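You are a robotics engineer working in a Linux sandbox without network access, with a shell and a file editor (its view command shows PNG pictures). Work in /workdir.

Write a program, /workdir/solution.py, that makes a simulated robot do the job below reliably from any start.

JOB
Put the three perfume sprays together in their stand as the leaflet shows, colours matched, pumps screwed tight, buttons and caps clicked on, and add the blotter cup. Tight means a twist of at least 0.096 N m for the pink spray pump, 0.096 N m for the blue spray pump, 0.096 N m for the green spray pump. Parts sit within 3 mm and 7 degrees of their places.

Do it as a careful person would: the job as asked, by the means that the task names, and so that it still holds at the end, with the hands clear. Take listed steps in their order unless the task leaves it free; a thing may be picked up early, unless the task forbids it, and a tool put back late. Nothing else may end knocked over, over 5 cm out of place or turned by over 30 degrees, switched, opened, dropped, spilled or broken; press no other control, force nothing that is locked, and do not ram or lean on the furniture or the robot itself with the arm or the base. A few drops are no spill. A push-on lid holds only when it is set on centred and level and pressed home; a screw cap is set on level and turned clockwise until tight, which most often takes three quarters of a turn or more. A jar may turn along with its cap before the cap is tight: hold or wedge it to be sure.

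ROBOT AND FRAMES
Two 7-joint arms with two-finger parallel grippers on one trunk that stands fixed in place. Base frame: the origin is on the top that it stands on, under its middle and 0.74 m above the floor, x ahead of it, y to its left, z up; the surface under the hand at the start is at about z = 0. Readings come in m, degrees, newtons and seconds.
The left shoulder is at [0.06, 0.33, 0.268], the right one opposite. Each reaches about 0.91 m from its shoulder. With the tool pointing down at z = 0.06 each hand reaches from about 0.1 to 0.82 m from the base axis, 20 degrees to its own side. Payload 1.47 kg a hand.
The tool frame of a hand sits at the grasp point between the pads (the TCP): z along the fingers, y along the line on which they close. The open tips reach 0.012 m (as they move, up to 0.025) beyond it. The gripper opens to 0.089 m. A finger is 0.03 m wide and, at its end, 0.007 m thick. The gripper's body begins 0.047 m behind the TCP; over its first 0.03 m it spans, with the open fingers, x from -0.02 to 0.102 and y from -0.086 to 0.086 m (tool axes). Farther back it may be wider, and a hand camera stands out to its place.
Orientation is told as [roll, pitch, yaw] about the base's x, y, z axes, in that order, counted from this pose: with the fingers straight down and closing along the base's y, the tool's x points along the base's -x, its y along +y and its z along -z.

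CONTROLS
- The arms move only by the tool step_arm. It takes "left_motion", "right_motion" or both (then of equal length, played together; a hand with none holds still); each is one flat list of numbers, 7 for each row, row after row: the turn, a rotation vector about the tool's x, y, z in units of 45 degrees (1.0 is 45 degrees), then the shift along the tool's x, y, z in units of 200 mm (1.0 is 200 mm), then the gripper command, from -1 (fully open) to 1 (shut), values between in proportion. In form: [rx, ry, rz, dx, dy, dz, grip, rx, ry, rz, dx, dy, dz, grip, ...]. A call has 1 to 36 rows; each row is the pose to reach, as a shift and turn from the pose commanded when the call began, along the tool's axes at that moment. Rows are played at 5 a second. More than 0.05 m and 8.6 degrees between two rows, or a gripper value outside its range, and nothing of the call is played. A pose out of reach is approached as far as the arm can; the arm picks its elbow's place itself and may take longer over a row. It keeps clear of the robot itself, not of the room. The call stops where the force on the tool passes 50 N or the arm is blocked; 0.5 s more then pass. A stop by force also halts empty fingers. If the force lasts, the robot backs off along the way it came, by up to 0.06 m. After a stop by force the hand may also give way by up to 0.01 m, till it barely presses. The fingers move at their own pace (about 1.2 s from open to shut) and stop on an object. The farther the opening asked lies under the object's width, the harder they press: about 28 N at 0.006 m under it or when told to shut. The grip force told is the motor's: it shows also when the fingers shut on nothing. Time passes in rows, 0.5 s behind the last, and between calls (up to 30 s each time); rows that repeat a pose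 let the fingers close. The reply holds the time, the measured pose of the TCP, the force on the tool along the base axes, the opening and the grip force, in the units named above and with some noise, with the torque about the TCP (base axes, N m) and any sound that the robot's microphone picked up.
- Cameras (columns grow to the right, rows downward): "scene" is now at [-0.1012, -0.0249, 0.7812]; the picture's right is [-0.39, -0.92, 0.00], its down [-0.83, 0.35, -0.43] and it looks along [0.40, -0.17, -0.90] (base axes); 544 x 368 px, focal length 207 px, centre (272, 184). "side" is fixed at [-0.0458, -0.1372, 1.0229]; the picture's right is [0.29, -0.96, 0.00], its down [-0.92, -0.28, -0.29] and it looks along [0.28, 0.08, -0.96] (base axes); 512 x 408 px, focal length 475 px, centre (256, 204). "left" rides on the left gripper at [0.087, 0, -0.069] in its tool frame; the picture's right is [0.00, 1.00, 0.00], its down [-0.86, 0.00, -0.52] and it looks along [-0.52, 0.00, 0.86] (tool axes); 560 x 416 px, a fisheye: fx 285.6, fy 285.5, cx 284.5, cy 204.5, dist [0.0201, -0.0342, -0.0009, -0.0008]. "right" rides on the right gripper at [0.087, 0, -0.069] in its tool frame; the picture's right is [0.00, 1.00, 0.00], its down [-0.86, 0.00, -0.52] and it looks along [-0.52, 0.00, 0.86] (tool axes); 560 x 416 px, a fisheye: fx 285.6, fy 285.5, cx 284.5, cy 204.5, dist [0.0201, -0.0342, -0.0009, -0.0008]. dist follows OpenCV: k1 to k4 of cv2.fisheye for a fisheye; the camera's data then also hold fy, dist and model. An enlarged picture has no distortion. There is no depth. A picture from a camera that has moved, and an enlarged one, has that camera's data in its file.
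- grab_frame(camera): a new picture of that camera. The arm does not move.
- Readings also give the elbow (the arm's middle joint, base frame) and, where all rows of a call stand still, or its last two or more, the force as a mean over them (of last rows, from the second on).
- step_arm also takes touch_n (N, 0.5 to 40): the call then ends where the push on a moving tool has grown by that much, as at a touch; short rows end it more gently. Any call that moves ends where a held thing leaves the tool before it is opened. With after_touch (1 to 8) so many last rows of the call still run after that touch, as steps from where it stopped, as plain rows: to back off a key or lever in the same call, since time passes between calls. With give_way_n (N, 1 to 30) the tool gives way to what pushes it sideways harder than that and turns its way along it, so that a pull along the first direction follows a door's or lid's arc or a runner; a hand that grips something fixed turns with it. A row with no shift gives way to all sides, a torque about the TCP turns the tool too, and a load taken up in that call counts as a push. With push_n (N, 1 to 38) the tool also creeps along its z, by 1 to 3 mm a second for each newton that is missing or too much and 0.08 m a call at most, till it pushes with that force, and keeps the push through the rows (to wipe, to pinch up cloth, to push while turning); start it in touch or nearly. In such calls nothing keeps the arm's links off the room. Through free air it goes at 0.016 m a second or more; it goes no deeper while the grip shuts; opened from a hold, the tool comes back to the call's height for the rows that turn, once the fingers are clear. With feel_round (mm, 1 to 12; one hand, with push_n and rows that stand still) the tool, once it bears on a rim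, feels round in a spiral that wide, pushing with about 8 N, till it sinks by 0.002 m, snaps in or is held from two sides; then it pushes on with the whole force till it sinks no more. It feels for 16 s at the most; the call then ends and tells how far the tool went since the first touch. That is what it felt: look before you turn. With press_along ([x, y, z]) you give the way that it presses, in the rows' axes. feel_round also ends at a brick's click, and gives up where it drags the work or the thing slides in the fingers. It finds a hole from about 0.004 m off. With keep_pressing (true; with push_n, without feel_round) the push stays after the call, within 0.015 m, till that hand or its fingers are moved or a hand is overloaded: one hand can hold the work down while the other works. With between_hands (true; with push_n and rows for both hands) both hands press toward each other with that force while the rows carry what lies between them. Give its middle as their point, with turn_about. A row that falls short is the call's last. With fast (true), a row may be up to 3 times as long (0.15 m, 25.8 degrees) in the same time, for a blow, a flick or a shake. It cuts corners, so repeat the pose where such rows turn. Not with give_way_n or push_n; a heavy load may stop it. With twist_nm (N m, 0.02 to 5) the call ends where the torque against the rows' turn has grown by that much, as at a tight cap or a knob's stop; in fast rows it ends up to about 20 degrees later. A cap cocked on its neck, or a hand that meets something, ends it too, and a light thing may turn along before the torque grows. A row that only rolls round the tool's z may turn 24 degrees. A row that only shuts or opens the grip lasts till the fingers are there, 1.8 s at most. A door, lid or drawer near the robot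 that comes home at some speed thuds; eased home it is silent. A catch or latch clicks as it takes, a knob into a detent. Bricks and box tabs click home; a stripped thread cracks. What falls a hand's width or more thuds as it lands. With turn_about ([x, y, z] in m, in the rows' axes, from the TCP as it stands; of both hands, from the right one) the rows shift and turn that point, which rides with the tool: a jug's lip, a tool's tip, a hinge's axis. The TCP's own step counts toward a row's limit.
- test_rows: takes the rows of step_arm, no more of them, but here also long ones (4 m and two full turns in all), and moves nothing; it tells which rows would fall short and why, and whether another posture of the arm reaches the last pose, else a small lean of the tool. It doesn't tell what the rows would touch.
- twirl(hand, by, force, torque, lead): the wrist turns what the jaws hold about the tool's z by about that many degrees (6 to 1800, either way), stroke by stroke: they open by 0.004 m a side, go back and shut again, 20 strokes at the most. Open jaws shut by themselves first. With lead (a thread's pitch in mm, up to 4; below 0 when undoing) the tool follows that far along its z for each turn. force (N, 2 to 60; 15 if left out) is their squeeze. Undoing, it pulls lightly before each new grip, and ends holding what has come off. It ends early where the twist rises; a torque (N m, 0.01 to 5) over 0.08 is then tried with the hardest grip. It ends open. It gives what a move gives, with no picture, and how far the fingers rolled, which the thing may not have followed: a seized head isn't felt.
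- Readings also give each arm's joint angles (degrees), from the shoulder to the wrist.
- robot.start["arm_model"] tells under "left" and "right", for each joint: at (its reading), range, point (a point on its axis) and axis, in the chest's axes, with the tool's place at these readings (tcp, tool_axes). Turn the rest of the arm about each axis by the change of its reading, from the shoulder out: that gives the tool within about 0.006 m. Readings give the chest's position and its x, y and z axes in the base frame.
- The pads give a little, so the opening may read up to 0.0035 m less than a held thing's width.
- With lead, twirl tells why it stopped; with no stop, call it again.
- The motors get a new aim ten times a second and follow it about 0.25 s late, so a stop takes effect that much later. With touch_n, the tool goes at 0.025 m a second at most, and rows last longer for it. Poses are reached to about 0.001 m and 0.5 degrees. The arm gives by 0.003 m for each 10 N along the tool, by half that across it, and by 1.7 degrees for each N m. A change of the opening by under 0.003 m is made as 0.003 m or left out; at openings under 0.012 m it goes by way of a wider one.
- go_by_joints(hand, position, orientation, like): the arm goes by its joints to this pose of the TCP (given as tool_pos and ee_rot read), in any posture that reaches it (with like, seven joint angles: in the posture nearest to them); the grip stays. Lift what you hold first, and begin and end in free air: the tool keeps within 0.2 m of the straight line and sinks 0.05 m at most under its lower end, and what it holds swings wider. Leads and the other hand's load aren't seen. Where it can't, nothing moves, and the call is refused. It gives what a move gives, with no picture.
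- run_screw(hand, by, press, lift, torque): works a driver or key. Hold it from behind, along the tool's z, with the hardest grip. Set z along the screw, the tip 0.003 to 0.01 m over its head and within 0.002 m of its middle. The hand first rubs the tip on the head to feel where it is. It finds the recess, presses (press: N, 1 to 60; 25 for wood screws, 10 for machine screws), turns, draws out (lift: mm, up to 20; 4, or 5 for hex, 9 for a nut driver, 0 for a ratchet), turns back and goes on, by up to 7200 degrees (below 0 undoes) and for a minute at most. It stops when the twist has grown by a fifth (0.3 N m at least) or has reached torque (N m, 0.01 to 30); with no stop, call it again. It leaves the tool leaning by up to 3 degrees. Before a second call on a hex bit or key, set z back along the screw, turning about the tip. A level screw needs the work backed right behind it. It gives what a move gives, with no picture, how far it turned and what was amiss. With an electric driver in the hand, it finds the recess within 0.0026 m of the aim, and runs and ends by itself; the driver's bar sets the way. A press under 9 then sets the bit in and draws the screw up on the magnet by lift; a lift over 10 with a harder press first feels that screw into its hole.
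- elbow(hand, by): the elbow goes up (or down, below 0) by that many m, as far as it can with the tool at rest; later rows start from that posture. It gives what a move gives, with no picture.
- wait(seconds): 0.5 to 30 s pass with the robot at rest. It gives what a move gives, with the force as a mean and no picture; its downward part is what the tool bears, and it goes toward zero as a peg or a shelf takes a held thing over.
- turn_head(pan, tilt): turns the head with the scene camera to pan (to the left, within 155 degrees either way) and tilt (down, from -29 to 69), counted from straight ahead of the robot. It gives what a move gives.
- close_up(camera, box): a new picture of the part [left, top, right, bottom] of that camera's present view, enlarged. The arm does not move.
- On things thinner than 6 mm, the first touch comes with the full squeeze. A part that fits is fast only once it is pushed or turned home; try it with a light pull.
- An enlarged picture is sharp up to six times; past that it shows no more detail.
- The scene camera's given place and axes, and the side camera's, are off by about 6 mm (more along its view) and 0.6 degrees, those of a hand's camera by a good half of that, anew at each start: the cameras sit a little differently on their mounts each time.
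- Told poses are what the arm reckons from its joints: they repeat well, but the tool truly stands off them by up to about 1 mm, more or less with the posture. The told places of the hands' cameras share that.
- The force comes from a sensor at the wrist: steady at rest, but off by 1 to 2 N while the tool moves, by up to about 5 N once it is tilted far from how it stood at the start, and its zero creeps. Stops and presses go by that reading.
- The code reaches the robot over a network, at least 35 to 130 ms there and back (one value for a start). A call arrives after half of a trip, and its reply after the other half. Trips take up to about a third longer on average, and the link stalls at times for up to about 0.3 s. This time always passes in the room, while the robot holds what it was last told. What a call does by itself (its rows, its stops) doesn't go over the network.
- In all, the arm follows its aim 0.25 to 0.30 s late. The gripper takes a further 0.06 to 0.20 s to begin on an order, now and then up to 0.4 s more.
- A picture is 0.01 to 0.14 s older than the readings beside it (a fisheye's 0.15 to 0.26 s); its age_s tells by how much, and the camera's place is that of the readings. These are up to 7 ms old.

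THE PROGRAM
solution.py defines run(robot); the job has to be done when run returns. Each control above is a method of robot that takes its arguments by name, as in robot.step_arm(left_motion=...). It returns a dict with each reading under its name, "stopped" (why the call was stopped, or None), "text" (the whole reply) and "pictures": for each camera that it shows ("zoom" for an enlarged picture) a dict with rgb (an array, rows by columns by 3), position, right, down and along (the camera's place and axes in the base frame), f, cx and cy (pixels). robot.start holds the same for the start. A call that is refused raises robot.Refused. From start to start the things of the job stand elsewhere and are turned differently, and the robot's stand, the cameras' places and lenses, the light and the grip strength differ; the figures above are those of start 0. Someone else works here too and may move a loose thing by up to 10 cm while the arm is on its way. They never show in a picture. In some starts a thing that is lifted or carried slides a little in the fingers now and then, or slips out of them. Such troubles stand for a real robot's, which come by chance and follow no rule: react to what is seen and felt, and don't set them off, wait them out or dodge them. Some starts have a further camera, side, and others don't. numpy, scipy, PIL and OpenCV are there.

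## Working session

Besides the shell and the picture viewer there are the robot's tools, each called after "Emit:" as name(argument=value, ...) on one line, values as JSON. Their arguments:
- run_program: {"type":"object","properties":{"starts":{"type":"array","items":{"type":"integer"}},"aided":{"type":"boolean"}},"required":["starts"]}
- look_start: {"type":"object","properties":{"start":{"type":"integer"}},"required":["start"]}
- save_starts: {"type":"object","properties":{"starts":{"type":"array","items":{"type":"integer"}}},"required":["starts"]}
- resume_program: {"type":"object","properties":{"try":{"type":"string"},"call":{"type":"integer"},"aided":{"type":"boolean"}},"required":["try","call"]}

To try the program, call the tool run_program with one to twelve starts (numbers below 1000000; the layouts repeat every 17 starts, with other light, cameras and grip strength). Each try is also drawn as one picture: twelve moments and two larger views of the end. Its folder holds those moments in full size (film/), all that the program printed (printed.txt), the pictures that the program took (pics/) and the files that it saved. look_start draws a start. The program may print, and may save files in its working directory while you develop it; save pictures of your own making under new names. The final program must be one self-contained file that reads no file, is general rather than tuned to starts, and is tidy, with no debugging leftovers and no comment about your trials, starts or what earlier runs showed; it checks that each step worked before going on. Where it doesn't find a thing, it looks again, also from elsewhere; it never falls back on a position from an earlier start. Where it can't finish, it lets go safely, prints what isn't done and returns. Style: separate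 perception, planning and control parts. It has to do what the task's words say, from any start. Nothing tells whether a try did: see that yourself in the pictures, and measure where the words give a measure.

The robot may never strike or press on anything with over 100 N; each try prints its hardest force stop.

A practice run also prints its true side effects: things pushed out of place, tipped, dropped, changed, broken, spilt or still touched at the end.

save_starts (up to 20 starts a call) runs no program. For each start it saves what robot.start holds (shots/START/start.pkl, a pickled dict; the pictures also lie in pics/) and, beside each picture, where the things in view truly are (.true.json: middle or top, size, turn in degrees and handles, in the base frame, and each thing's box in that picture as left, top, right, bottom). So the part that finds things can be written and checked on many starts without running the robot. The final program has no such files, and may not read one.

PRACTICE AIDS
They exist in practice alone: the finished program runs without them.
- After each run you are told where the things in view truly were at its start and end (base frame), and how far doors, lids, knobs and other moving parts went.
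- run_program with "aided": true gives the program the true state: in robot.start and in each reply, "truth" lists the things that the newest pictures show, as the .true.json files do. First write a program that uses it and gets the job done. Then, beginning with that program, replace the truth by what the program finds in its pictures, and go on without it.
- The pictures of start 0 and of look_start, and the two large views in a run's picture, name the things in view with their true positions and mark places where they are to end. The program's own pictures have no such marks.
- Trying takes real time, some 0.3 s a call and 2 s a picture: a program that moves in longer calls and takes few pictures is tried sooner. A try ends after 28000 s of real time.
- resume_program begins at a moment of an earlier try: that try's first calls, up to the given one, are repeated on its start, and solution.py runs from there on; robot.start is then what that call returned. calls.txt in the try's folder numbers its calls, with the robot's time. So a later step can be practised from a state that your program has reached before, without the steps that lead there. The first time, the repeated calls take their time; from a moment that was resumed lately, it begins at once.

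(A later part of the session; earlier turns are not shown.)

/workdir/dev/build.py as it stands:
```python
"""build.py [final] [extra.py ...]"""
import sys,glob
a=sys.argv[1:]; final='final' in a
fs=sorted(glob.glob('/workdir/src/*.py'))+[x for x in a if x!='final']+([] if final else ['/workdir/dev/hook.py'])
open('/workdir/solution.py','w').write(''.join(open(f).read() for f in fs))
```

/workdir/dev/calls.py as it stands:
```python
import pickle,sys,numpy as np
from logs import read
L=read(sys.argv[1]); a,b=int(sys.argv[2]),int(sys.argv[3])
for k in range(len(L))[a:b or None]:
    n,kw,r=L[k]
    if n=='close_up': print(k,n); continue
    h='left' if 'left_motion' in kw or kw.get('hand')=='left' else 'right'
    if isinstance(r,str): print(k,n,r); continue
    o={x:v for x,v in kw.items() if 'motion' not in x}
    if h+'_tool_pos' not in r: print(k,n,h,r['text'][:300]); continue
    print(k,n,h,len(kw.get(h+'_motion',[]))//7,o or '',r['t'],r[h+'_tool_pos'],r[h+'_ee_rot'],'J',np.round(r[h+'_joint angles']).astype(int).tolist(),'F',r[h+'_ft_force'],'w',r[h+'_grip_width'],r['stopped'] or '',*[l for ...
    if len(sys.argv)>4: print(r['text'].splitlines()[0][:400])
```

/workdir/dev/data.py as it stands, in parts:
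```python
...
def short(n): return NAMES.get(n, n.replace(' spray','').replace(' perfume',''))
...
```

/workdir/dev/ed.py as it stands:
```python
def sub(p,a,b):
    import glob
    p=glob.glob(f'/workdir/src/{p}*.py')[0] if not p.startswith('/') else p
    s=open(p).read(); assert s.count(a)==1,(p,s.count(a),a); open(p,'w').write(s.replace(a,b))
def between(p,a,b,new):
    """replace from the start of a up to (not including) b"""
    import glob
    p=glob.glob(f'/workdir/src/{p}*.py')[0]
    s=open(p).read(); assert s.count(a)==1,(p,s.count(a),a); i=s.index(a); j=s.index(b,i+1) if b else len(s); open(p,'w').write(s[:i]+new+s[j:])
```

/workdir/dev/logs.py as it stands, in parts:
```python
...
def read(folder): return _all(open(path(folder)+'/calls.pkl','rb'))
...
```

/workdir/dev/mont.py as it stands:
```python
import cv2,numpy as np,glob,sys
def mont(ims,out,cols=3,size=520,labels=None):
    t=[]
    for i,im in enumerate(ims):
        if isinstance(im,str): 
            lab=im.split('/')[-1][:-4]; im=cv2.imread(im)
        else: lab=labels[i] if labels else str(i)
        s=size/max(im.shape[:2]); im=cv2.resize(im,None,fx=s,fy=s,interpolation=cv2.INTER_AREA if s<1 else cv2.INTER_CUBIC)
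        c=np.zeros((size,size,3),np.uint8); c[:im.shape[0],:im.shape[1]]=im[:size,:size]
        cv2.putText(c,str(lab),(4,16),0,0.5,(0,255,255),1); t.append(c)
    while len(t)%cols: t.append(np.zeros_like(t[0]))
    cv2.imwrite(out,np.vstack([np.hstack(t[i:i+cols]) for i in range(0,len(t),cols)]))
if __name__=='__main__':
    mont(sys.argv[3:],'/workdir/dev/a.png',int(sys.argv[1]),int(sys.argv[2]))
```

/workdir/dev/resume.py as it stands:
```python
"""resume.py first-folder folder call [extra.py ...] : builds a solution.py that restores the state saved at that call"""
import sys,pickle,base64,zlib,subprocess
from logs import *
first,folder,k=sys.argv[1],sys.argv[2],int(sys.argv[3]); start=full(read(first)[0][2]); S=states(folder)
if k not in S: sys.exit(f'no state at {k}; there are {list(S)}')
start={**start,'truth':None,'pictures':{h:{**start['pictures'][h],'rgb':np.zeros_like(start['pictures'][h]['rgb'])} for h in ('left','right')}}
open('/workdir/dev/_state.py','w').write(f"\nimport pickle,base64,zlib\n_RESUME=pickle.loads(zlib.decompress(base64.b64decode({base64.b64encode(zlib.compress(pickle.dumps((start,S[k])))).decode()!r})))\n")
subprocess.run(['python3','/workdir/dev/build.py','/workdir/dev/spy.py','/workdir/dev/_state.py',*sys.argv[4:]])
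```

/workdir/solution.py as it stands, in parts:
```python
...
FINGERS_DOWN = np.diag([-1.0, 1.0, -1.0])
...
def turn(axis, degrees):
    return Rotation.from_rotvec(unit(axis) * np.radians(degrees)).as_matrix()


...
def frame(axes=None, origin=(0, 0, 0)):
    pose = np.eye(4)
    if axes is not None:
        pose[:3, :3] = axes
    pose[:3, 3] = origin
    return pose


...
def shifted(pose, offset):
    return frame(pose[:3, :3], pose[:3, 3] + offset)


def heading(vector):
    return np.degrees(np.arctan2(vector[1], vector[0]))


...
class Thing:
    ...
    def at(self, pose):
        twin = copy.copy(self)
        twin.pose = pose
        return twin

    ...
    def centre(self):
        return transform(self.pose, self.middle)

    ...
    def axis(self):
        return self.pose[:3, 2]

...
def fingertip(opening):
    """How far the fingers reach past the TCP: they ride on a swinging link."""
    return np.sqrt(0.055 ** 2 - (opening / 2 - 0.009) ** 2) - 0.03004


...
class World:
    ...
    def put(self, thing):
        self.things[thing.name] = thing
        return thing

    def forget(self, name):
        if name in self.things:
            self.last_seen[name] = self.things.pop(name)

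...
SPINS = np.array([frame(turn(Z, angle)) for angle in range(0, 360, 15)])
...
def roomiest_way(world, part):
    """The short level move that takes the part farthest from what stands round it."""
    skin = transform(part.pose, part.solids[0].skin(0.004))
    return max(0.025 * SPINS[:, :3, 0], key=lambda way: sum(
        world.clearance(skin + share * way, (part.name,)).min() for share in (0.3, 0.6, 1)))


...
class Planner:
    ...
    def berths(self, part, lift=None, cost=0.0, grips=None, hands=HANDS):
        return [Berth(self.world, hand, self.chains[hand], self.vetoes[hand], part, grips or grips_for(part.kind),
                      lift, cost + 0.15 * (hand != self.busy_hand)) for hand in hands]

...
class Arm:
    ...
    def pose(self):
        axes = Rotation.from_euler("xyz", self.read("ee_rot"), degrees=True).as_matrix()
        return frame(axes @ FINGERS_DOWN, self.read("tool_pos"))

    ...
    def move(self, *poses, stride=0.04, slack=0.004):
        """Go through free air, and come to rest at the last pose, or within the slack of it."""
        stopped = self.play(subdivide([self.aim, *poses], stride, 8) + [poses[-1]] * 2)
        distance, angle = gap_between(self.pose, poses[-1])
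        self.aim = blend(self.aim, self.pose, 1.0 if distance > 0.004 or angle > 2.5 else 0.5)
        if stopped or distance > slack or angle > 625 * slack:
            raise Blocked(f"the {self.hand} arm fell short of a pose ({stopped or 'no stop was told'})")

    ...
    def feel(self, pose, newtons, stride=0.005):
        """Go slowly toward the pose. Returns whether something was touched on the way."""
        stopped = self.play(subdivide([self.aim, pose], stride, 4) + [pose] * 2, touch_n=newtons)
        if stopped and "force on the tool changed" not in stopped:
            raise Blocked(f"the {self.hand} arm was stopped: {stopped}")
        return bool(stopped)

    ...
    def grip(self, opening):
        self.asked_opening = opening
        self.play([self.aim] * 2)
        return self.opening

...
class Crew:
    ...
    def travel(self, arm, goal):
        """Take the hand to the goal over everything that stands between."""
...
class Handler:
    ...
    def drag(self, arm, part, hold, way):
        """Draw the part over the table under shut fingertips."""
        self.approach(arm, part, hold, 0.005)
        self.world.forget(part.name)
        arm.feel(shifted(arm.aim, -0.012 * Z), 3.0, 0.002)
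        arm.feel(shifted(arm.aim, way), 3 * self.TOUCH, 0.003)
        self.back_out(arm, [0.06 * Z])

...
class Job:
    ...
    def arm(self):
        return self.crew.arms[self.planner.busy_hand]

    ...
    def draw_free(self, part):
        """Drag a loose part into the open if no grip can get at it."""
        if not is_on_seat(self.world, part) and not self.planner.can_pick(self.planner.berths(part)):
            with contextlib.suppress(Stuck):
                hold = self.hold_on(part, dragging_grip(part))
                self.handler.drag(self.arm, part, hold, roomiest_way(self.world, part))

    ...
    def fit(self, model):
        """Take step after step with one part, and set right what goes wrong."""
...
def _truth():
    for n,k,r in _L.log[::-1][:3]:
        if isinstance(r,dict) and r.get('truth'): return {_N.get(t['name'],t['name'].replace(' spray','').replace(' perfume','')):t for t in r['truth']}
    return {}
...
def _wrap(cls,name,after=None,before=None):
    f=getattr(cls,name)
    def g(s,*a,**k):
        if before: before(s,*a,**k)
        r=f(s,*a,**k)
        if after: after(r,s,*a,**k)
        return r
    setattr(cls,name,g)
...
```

```bash
cd /workdir && export PYTHONPATH=dev:$PYTHONPATH OMP_NUM_THREADS=1 && python3 dev/calls.py 063_start327 0 10 | cut -c1-220; python3 dev/calls.py 062_start327 731 738 | cut -c1-220; grep -n "" runs/062_start327/calls.txt | sed -n '733,738p' | cut -c1-160; python3 - <<'EOF'
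from logs import *
from data import short
for k,(n,kw,r) in enumerate(read('063_start327')[:10]):
    print(k,n,r.get('t'),[(t['centre'],t.get('tilt')) for t in r.get('truth') or [] if short(t['name'])=='blue pump'])
EOF
```

```text
0 start right 0  1146.8 [0.3303, -0.6515, 0.36] [0.1, 0.1, 129.9] J [21, -24, -56, 106, -20, 88, 18] F [0.3, -0.2, -0.2] w 0.0 
1 step_arm left 7  1160.3 [0.3412, 0.3323, 0.4804] [0.3, -0.2, -179.9] J [-26, -31, 14, 101, 8, 109, -11] F [0.2, 0.3, -0.4] w 0.0267 
2 step_arm left 4  1161.8 [0.3412, 0.3323, 0.4803] [0.3, -0.2, -179.9] J [-26, -31, 14, 101, 8, 109, -11] F [0.1, 0.2, -0.3] w 0.0267 
3 step_arm left 4  1172.8 [0.3412, 0.3322, 0.4803] [0.3, -0.2, -179.9] J [-26, -31, 14, 101, 8, 109, -11] F [0.2, 0.2, -0.4] w 0.0267 
4 test_rows left every row is in reach
5 test_rows left every row is in reach
6 step_arm left 20  1183.0 [0.3474, 0.0717, 0.2017] [0.0, -0.3, 112.7] J [-1, -18, 40, 136, 14, 60, -36] F [0.1, 0.2, -0.3] w 0.0 
7 step_arm left 4  1184.4 [0.3214, 0.0514, 0.1719] [0.0, -0.3, 104.8] J [3, -17, 43, 140, 14, 54, -40] F [0.2, 0.2, -0.5] w 0.0 
8 step_arm left 5  1186.0 [0.3212, 0.0503, 0.1113] [-0.1, 0.1, 104.8] J [1, -8, 46, 144, 9, 42, -35] F [0.3, 0.3, -0.3] w 0.0 
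9 close_up
731 step_arm left 3  1131.8 [0.4747, 0.3007, 0.0518] [-0.1, 0.0, 180.0] J [-24, 10, 28, 140, -9, 32, 10] F [0.2, 0.2, -0.5] w 0.0129 
732 step_arm left 3  1133.0 [0.4744, 0.2997, 0.0516] [-0.1, 0.0, 180.0] J [-24, 10, 28, 140, -9, 32, 11] F [0.1, 0.2, -0.3] w 0.0129 
733 step_arm left 11 {'touch_n': 3.0} 1135.9 [0.4746, 0.3005, 0.0263] [-0.1, 0.0, 180.0] J [-23, 14, 26, 140, -13, 28, 14] F [0.1, 0.1, 0.1] w 0.0129 stopped in row 11 (left hand): the force on the tool changed by as muc
734 step_arm left 2  1137.3 [0.4746, 0.3005, 0.0263] [-0.1, 0.0, 180.0] J [-23, 14, 26, 140, -13, 28, 14] F [0.2, 0.2, -0.2] w 0.0271 
735 step_arm left 7  1139.3 [0.4749, 0.2999, 0.0862] [-0.1, 0.0, 180.0] J [-25, 4, 29, 139, -3, 38, 7] F [0.2, 0.2, -0.4] w 0.0271 
736 step_arm left 7  1146.3 [0.4748, 0.2999, 0.1259] [-0.1, 0.0, 180.0] J [-25, -2, 29, 137, 1, 45, 3] F [0.3, 0.2, -0.6] w 0.0271 
737 step_arm left 16  1150.2 [0.3405, 0.3308, 0.4205] [-0.1, 0.0, 180.0] J [-24, -36, 14, 116, 8, 100, -11] F [0.3, 0.3, -0.2] w 0.0271 
733:733 1139.3 s step_arm
734:734 1146.3 s step_arm
735:735 1150.2 s step_arm
736:736 1151.5 s go_by_joints
737:737 1151.7 s test_rows
738:738 1155.5 s step_arm
0 start 1146.8 [([0.383, 0.074, 0.011], 87)]
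1 step_arm 1160.3 [([0.383, 0.074, 0.011], 87)]
2 step_arm 1161.8 [([0.383, 0.074, 0.011], 87)]
3 step_arm 1172.8 [([0.383, 0.074, 0.011], 87)]
4 test_rows None [([0.383, 0.074, 0.011], 87)]
5 test_rows None [([0.383, 0.074, 0.011], 87)]
6 step_arm 1183.0 [([0.383, 0.074, 0.011], 87)]
7 step_arm 1184.4 [([0.383, 0.074, 0.011], 87)]
8 step_arm 1186.0 [([0.383, 0.074, 0.011], 87)]
9 close_up None [([0.383, 0.074, 0.011], 87)]
```

```bash
cd /workdir && export PYTHONPATH=dev:$PYTHONPATH OMP_NUM_THREADS=1 && cat > dev/exp_drag.py <<'EOF'

# ---- dev: push the blue pump against the stand, then let the program get it ----
_MAXCALLS=520
def _t(): t=_truth().get('blue pump'); return t and (t['centre'],t.get('yaw'),t.get('tilt'))
_wrap(Handler,'drag',lambda r,s,*a:print('DRAGGED',_t()),lambda s,arm,p,h,way:print('DRAG',p.centre.round(3),p.axis.round(2),way.round(3)))
def experiment(job):
    w=job.world; arm=job.crew.arms['left']
    for a in job.crew.arms.values(): a.aim=a.pose
    st=w['stand']; n=st.pose[:3,1]*np.sign(st.pose[0,1]); pump=w['blue pump']; w.forget(pump.name)
    c=np.array([0.383,0.074,0])+0.009*np.array([-.82,.57,0]); d=(c-st.pose[:3,3])@n-0.036
    tool=frame(turn(Z,heading(n)-90)@FINGERS_DOWN,c+0.05*n+(fingertip(0)+0.005)*Z)
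    arm.grip(0.0); job.crew.travel(arm,shifted(tool,0.08*Z)); arm.feel(tool,4)
    arm.feel(shifted(tool,-(0.05+d-0.031)*n),3,0.004); arm.move(shifted(arm.aim,0.006*n),shifted(arm.aim,0.006*n+0.09*Z),stride=0.01)
    print('STAGED',_t())
    transfer,can=Planner.transfer,Planner.can_pick
    def none(s,p):
        print('really pickable:',can(s,s.berths(p))); Planner.transfer=transfer; Planner.can_pick=never
    def never(s,b): Planner.can_pick=can; return False
    Planner.transfer=none
    job.fit(pump); print('FITTED')
EOF
python3 dev/resume.py 062_start327 062_start327 735 dev/exp_drag.py; python3 -m py_compile solution.py
```

```text
(no output)
```

Emit:
resume_program(try="062_start327", call=735, aided=true)

```text
start 327: the program ran to its end; ended at 1621 s after 223 calls; force stops 0; side effects: none; picture: runs/064_start327/film.png
truly, at the start (base frame, m): marble perfume stand middle [0.281, -0.002, 0.014], turned 105.0 degrees; pink perfume bottle middle [0.246, 0.167, 0.031], turned 106.0 degrees; blue perfume bottle middle [0.151, 0.149, 0.031], turned -41.0 degrees; green perfume bottle middle [0.304, 0.2, 0.031], turned -38.0 degrees; blotter cup middle [0.12, -0.13, 0.042], turned 5.0 degrees; pink spray pump middle [0.378, -0.18, 0.012], turned 92.0 degrees; pink spray button middle [0.372, 0.094, 0.007], turned 9.0 degrees; pink spray cap middle [0.28, 0.355, 0.014], turned -171.0 degrees; blue spray pump middle [0.357, -0.31, 0.012], turned 127.0 degrees; blue spray button middle [0.037, -0.169, 0.007], turned -126.0 degrees; blue spray cap middle [0.317, 0.265, 0.014], turned 178.0 degrees; green spray pump middle [0.177, -0.283, 0.012], turned 94.0 degrees; green spray button middle [0.374, -0.03, 0.007], turned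 -17.0 degrees; green spray cap middle [0.183, -0.015, 0.014], turned 2.0 degrees; perfume spray leaflet middle [0.548, -0.109, 0.133], turned -97.0 degrees; pump holder middle [0.263, -0.234, 0.025], turned -98.0 degrees
truly, at the end (base frame, m): marble perfume stand middle [0.281, -0.002, 0.014], turned 105.0 degrees; pink perfume bottle middle [0.305, -0.092, 0.043], turned 104.0 degrees; blue perfume bottle middle [0.289, -0.032, 0.043], turned 107.0 degrees; green perfume bottle middle [0.273, 0.029, 0.043], turned 105.0 degrees; blotter cup middle [0.12, -0.13, 0.042], turned 5.0 degrees; pink spray pump middle [0.305, -0.092, 0.062], turned 155.0 degrees; pink spray button middle [0.368, 0.1, 0.007], turned 4.0 degrees; pink spray cap middle [0.28, 0.355, 0.014], turned -171.0 degrees; blue spray pump middle [0.289, -0.032, 0.062], turned -35.0 degrees; blue spray button middle [0.037, -0.169, 0.007], turned -126.0 degrees; blue spray cap middle [0.317, 0.265, 0.014], turned 178.0 degrees; green spray pump middle [0.177, -0.283, 0.012], turned 94.0 degrees; green spray button middle [0.374, -0.03, 0.007], turned -17.0 degrees; green spray cap middle [0.183, -0.015, 0.014], turned 2.0 degrees; pump holder middle [0.263, -0.234, 0.025], turned -98.0 degrees; perfume spray leaflet middle [0.548, -0.109, 0.133], turned -97.0 degrees
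```

```bash
cd /workdir; cut -c1-200 runs/064_start327/dev.txt
```

```text
[8]   feel False short by [0.2,0.6,-0.0] F [ 0.2  0.2 -0.4]
[9] STAGED ([0.347, 0.03, 0.012], -122.0, 90)
[66] REFOUND blue pump [0.348 0.03  0.012] [-0.85  0.53  0.  ] ([0.347, 0.03, 0.012], 90)
[66] really pickable: True
[66] Trouble: no safe way to do the next step was found.
[67] VISIT blue pump left c0.0 tilt0 cam-45 o0 e1 l1
[73] DRAG [0.348 0.03  0.012] [-0.85  0.53  0.  ] [0.024 0.006 0.   ]
[78]   meas blue pump a0.98/176 [0.2,-0.4,0.1]
[80]   meas blue pump a0.98/108 [0.3,-0.4,0.1]
[82]   meas blue pump a0.97/108 [0.2,-0.4,0.1]
[83]   feel True short by [0.8,-0.2,6.7] F [ 0.1 -0.4  0.4]
[84]   feel False short by [0.0,-0.3,-0.1] F [ 0.1 -0.3 -0.3]
[85] DRAGGED ([0.35, 0.032, 0.012], -128.0, 90)
[85]   UNWIND left t: 1295.7
[144] REFOUND blue pump [0.35  0.032 0.012] [-0.79  0.62  0.  ] ([0.35, 0.032, 0.012], 90)
[144] PLAN blue pump left 0.4 fam0/-90 w24 u-6 v9 to[0.481 0.3   0.012] | c0.1 tilt0 cam-38 o38 e1 l1 | c0.0 tilt0 cam-0 o38 e1 l1 t None
[156]   meas blue pump a0.98/167 [-0.0,-0.4,0.1]
[158]   meas blue pump a0.94/153 [0.0,-0.4,0.1]
[160]   meas blue pump a0.93/145 [0.0,-0.4,0.1]
[162]   hold w23.8  truth-belief [0.2,0.3,0.1] tilt 90 vs 90
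[164]   hold w23.8  truth-belief [-0.1,0.7,0.2] tilt 90 vs 90
[168]   hold w23.8  truth-belief [0.3,0.4,-0.2] tilt 90 vs 90
[171]   feel True short by [0.6,-0.2,0.7] F [0.  0.1 0.9]
[173] PLAN blue pump right 4.6 fam0/-30 w24 u-6 v3 to[ 0.289 -0.031  0.07 ] | c2.0 tilt60 cam-0 o38 e1 l1 | c1.2 tilt30 cam45 o38 e1 l1 t 1456.8
[185]   meas blue pump a0.99/182 [1.4,1.6,0.1]
[187]   meas blue pump a0.98/185 [1.4,1.7,0.1]
[189]   meas blue pump a0.91/187 [1.5,1.7,0.1]
[191]   hold w23.8  truth-belief [-1.7,-1.8,0.5] tilt 90 vs 90
[193]   hold w23.8  truth-belief [-1.5,-1.8,0.4] tilt 90 vs 90
[199]   meas stand a0.99/124 [0.4,0.8,-0.0]
[201]   meas stand a0.98/124 [0.4,0.8,-0.0]
[202]   hold w23.8  truth-belief [-1.1,-0.5,-0.2] tilt 0 vs 0
[202]   AIM error [-0.7,0.3]
[204]   feel True short by [0.3,-0.1,1.5] F [-0.3  0.9  3.3]
[207]   insp blue pump 0.57 1.00 1.00 [0.0,0.0,6.5] err [0.1,0.6,-0.1]
[207] VISIT blue pump right c0.2 tilt0 cam45 o38 e1 l1
[211]   insp blue pump 0.96 1.00 1.00 [0.0,0.0,7.0] err [0.1,0.6,0.4]
[214]   meas stand a0.98/134 [0.4,1.0,-0.0]
[216]   meas stand a0.95/115 [0.3,0.9,-0.0]
[218]   meas stand a0.97/112 [0.3,0.8,-0.0]
[219]   twirl False t: 1594.4
[220]   twirl True t: 1617.6
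[223]   insp blue pump 1.00 1.00 0.99 [0.0,0.0,1.5] err [0.1,0.6,0.9]
[223] FITTED
[223] real s 801 cpu 79 MB 219 {'step_arm': 400, 'test_rows': 55, 'go_by_joints': 58, 'close_up': 53, 'twirl': 158}
```

```bash
cd /workdir && export PYTHONPATH=dev:$PYTHONPATH OMP_NUM_THREADS=1 && python3 - <<'EOF'
from ed import *
sub('80','''        arm.feel(shifted(arm.aim, way), 3 * self.TOUCH, 0.003)
''','''        for step in (-0.0015 * Z, way):
            arm.feel(shifted(arm.aim, step), 3 * self.TOUCH, 0.002)
''')
sub('65','''    """The short level move that takes the part farthest from what stands round it."""''','''    """The level move that takes the part farthest from what stands round it; short, lest it roll off the fingertips."""''')
sub('65','max(0.025 * SPINS','max(0.014 * SPINS')
EOF
cat > dev/exp_drag2.py <<'EOF'

# ---- dev: drag a few things ----
_MAXCALLS=120
def _t(n): t=_truth().get(n); return t and (t['centre'],t.get('yaw'),t.get('tilt'))
_wrap(Handler,'drag',lambda r,s,arm,p,*a:print('DRAGGED',_t(p.name)),lambda s,arm,p,h,way:print('DRAG',p.centre.round(3),p.axis.round(2),way.round(3)))
def experiment(job):
    w=job.world
    for a in job.crew.arms.values(): a.aim=a.pose
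    p=w['blue pump']; ax=turn(Z,145)@turn(Y,90); w.put(p.at(frame(ax,np.array([.383,.074,.0121])-ax@p.middle)))
    Planner.can_pick=lambda s,b:False
    for n in ('blue pump','blue cap'): job.draw_free(w[n])
EOF
python3 dev/resume.py 062_start327 062_start327 735 dev/exp_drag2.py; python3 -m py_compile solution.py
```

```text
(no output)
```

Emit:
resume_program(try="062_start327", call=735, aided=true)

```text
start 327: the program ran to its end; ended at 1209 s after 33 calls; force stops 0; side effects: none; picture: runs/065_start327/film.png
truly, at the start (base frame, m): marble perfume stand middle [0.281, -0.002, 0.014], turned 105.0 degrees; pink perfume bottle middle [0.246, 0.167, 0.031], turned 106.0 degrees; blue perfume bottle middle [0.151, 0.149, 0.031], turned -41.0 degrees; green perfume bottle middle [0.304, 0.2, 0.031], turned -38.0 degrees; blotter cup middle [0.12, -0.13, 0.042], turned 5.0 degrees; pink spray pump middle [0.378, -0.18, 0.012], turned 92.0 degrees; pink spray button middle [0.372, 0.094, 0.007], turned 9.0 degrees; pink spray cap middle [0.28, 0.355, 0.014], turned -171.0 degrees; blue spray pump middle [0.357, -0.31, 0.012], turned 127.0 degrees; blue spray button middle [0.037, -0.169, 0.007], turned -126.0 degrees; blue spray cap middle [0.317, 0.265, 0.014], turned 178.0 degrees; green spray pump middle [0.177, -0.283, 0.012], turned 94.0 degrees; green spray button middle [0.374, -0.03, 0.007], turned -17.0 degrees; green spray cap middle [0.183, -0.015, 0.014], turned 2.0 degrees; perfume spray leaflet middle [0.548, -0.109, 0.133], turned -97.0 degrees; pump holder middle [0.263, -0.234, 0.025], turned -98.0 degrees
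truly, at the end (base frame, m): marble perfume stand middle [0.281, -0.002, 0.014], turned 105.0 degrees; pink perfume bottle middle [0.305, -0.092, 0.043], turned 104.0 degrees; blue perfume bottle middle [0.288, -0.031, 0.043], turned 105.0 degrees; green perfume bottle middle [0.273, 0.029, 0.043], turned 105.0 degrees; blotter cup middle [0.12, -0.13, 0.042], turned 5.0 degrees; pink spray pump middle [0.305, -0.092, 0.062], turned 155.0 degrees; pink spray button middle [0.376, 0.106, 0.007], turned 13.0 degrees; pink spray cap middle [0.28, 0.355, 0.014], turned -171.0 degrees; blue spray pump middle [0.386, 0.078, 0.012], turned 49.0 degrees; blue spray button middle [0.037, -0.169, 0.007], turned -126.0 degrees; blue spray cap middle [0.327, 0.269, 0.014], turned 178.0 degrees; green spray pump middle [0.177, -0.283, 0.012], turned 94.0 degrees; green spray button middle [0.374, -0.03, 0.007], turned -17.0 degrees; green spray cap middle [0.183, -0.015, 0.014], turned 2.0 degrees; stepped side middle [0.165, 0.675, 0.083], turned -90.0 degrees; stepped side middle [0.165, 0.72, 0.083], turned -90.0 degrees
```

```bash
cd /workdir; cut -c1-200 runs/065_start327/dev.txt
```

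```text
[0] VISIT blue pump left c0.0 tilt0 cam-45 o0 e1 l1
[1] DRAG [0.383 0.074 0.012] [-0.82  0.57  0.  ] [0.012 0.007 0.   ]
[6]   meas blue pump a0.96/175 [-0.1,0.2,1.1]
[8]   meas blue pump a0.98/108 [-0.1,0.1,1.1]
[10]   meas blue pump a0.94/107 [-0.0,0.1,1.1]
[11]   feel True short by [-0.1,-0.9,7.0] F [ 0.1 -0.2  0. ]
[12]   feel False short by [0.1,-0.0,1.4] F [-0.5 -0.3  2.2]
[13]   feel False short by [0.1,0.2,2.0] F [-1.4 -1.3  5. ]
[14] DRAGGED ([0.386, 0.078, 0.012], 49.0, 90)
[14] VISIT blue cap right c0.2 tilt0 cam60 o0 e1 l1
[20] DRAG [0.318 0.265 0.013] [-0. -0.  1.] [0.014 0.004 0.   ]
[25]   meas blue cap a0.96/70 [-0.4,1.2,-0.5]
[27]   meas blue cap a0.96/53 [-0.2,1.3,-0.5]
[29]   meas blue cap a0.98/54 [-0.2,1.3,-0.5]
[30]   feel True short by [0.1,-0.7,7.4] F [-0.5  0.9  2.7]
[31]   feel False short by [0.2,-0.1,1.4] F [0.2 0.5 2. ]
[32]   feel False short by [0.1,-0.2,1.3] F [-1.4  0.2  4.3]
[33] DRAGGED ([0.327, 0.269, 0.014], 178.0, 0)
[33] real s 100 cpu 8 MB 137 {'test_rows': 9, 'step_arm': 73, 'close_up': 5, 'go_by_joints': 7}
```

```bash
cd /workdir && python3 dev/build.py final && python3 -m py_compile solution.py && (python3 -m pyflakes solution.py 2>/dev/null; true); wc solution.py; awk 'length>130' solution.py | wc -l; grep -n "truth\|open(\|pickle\|_RESUME\|STRESS" solution.py; head -16 solution.py; cp solution.py dev/solution_066.py; rm -rf dev/src_066; cp -r src dev/src_066; df -h . | tail -1; free -m | head -2
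```

```text
  2504  14578 126099 solution.py
1
"""Assemble the perfume spray set with two arms and their hand cameras."""

import collections
import contextlib
import copy
import functools
import itertools

import cv2
import numpy as np
from scipy import ndimage
from scipy.spatial.transform import Rotation


# ----------------------------------------------------------------------------
# Geometry
/dev/vda        252G   14G   69G  17% /
               total        used        free      shared  buff/cache   available
Mem:            3984         373        3537          13         351        3610
```

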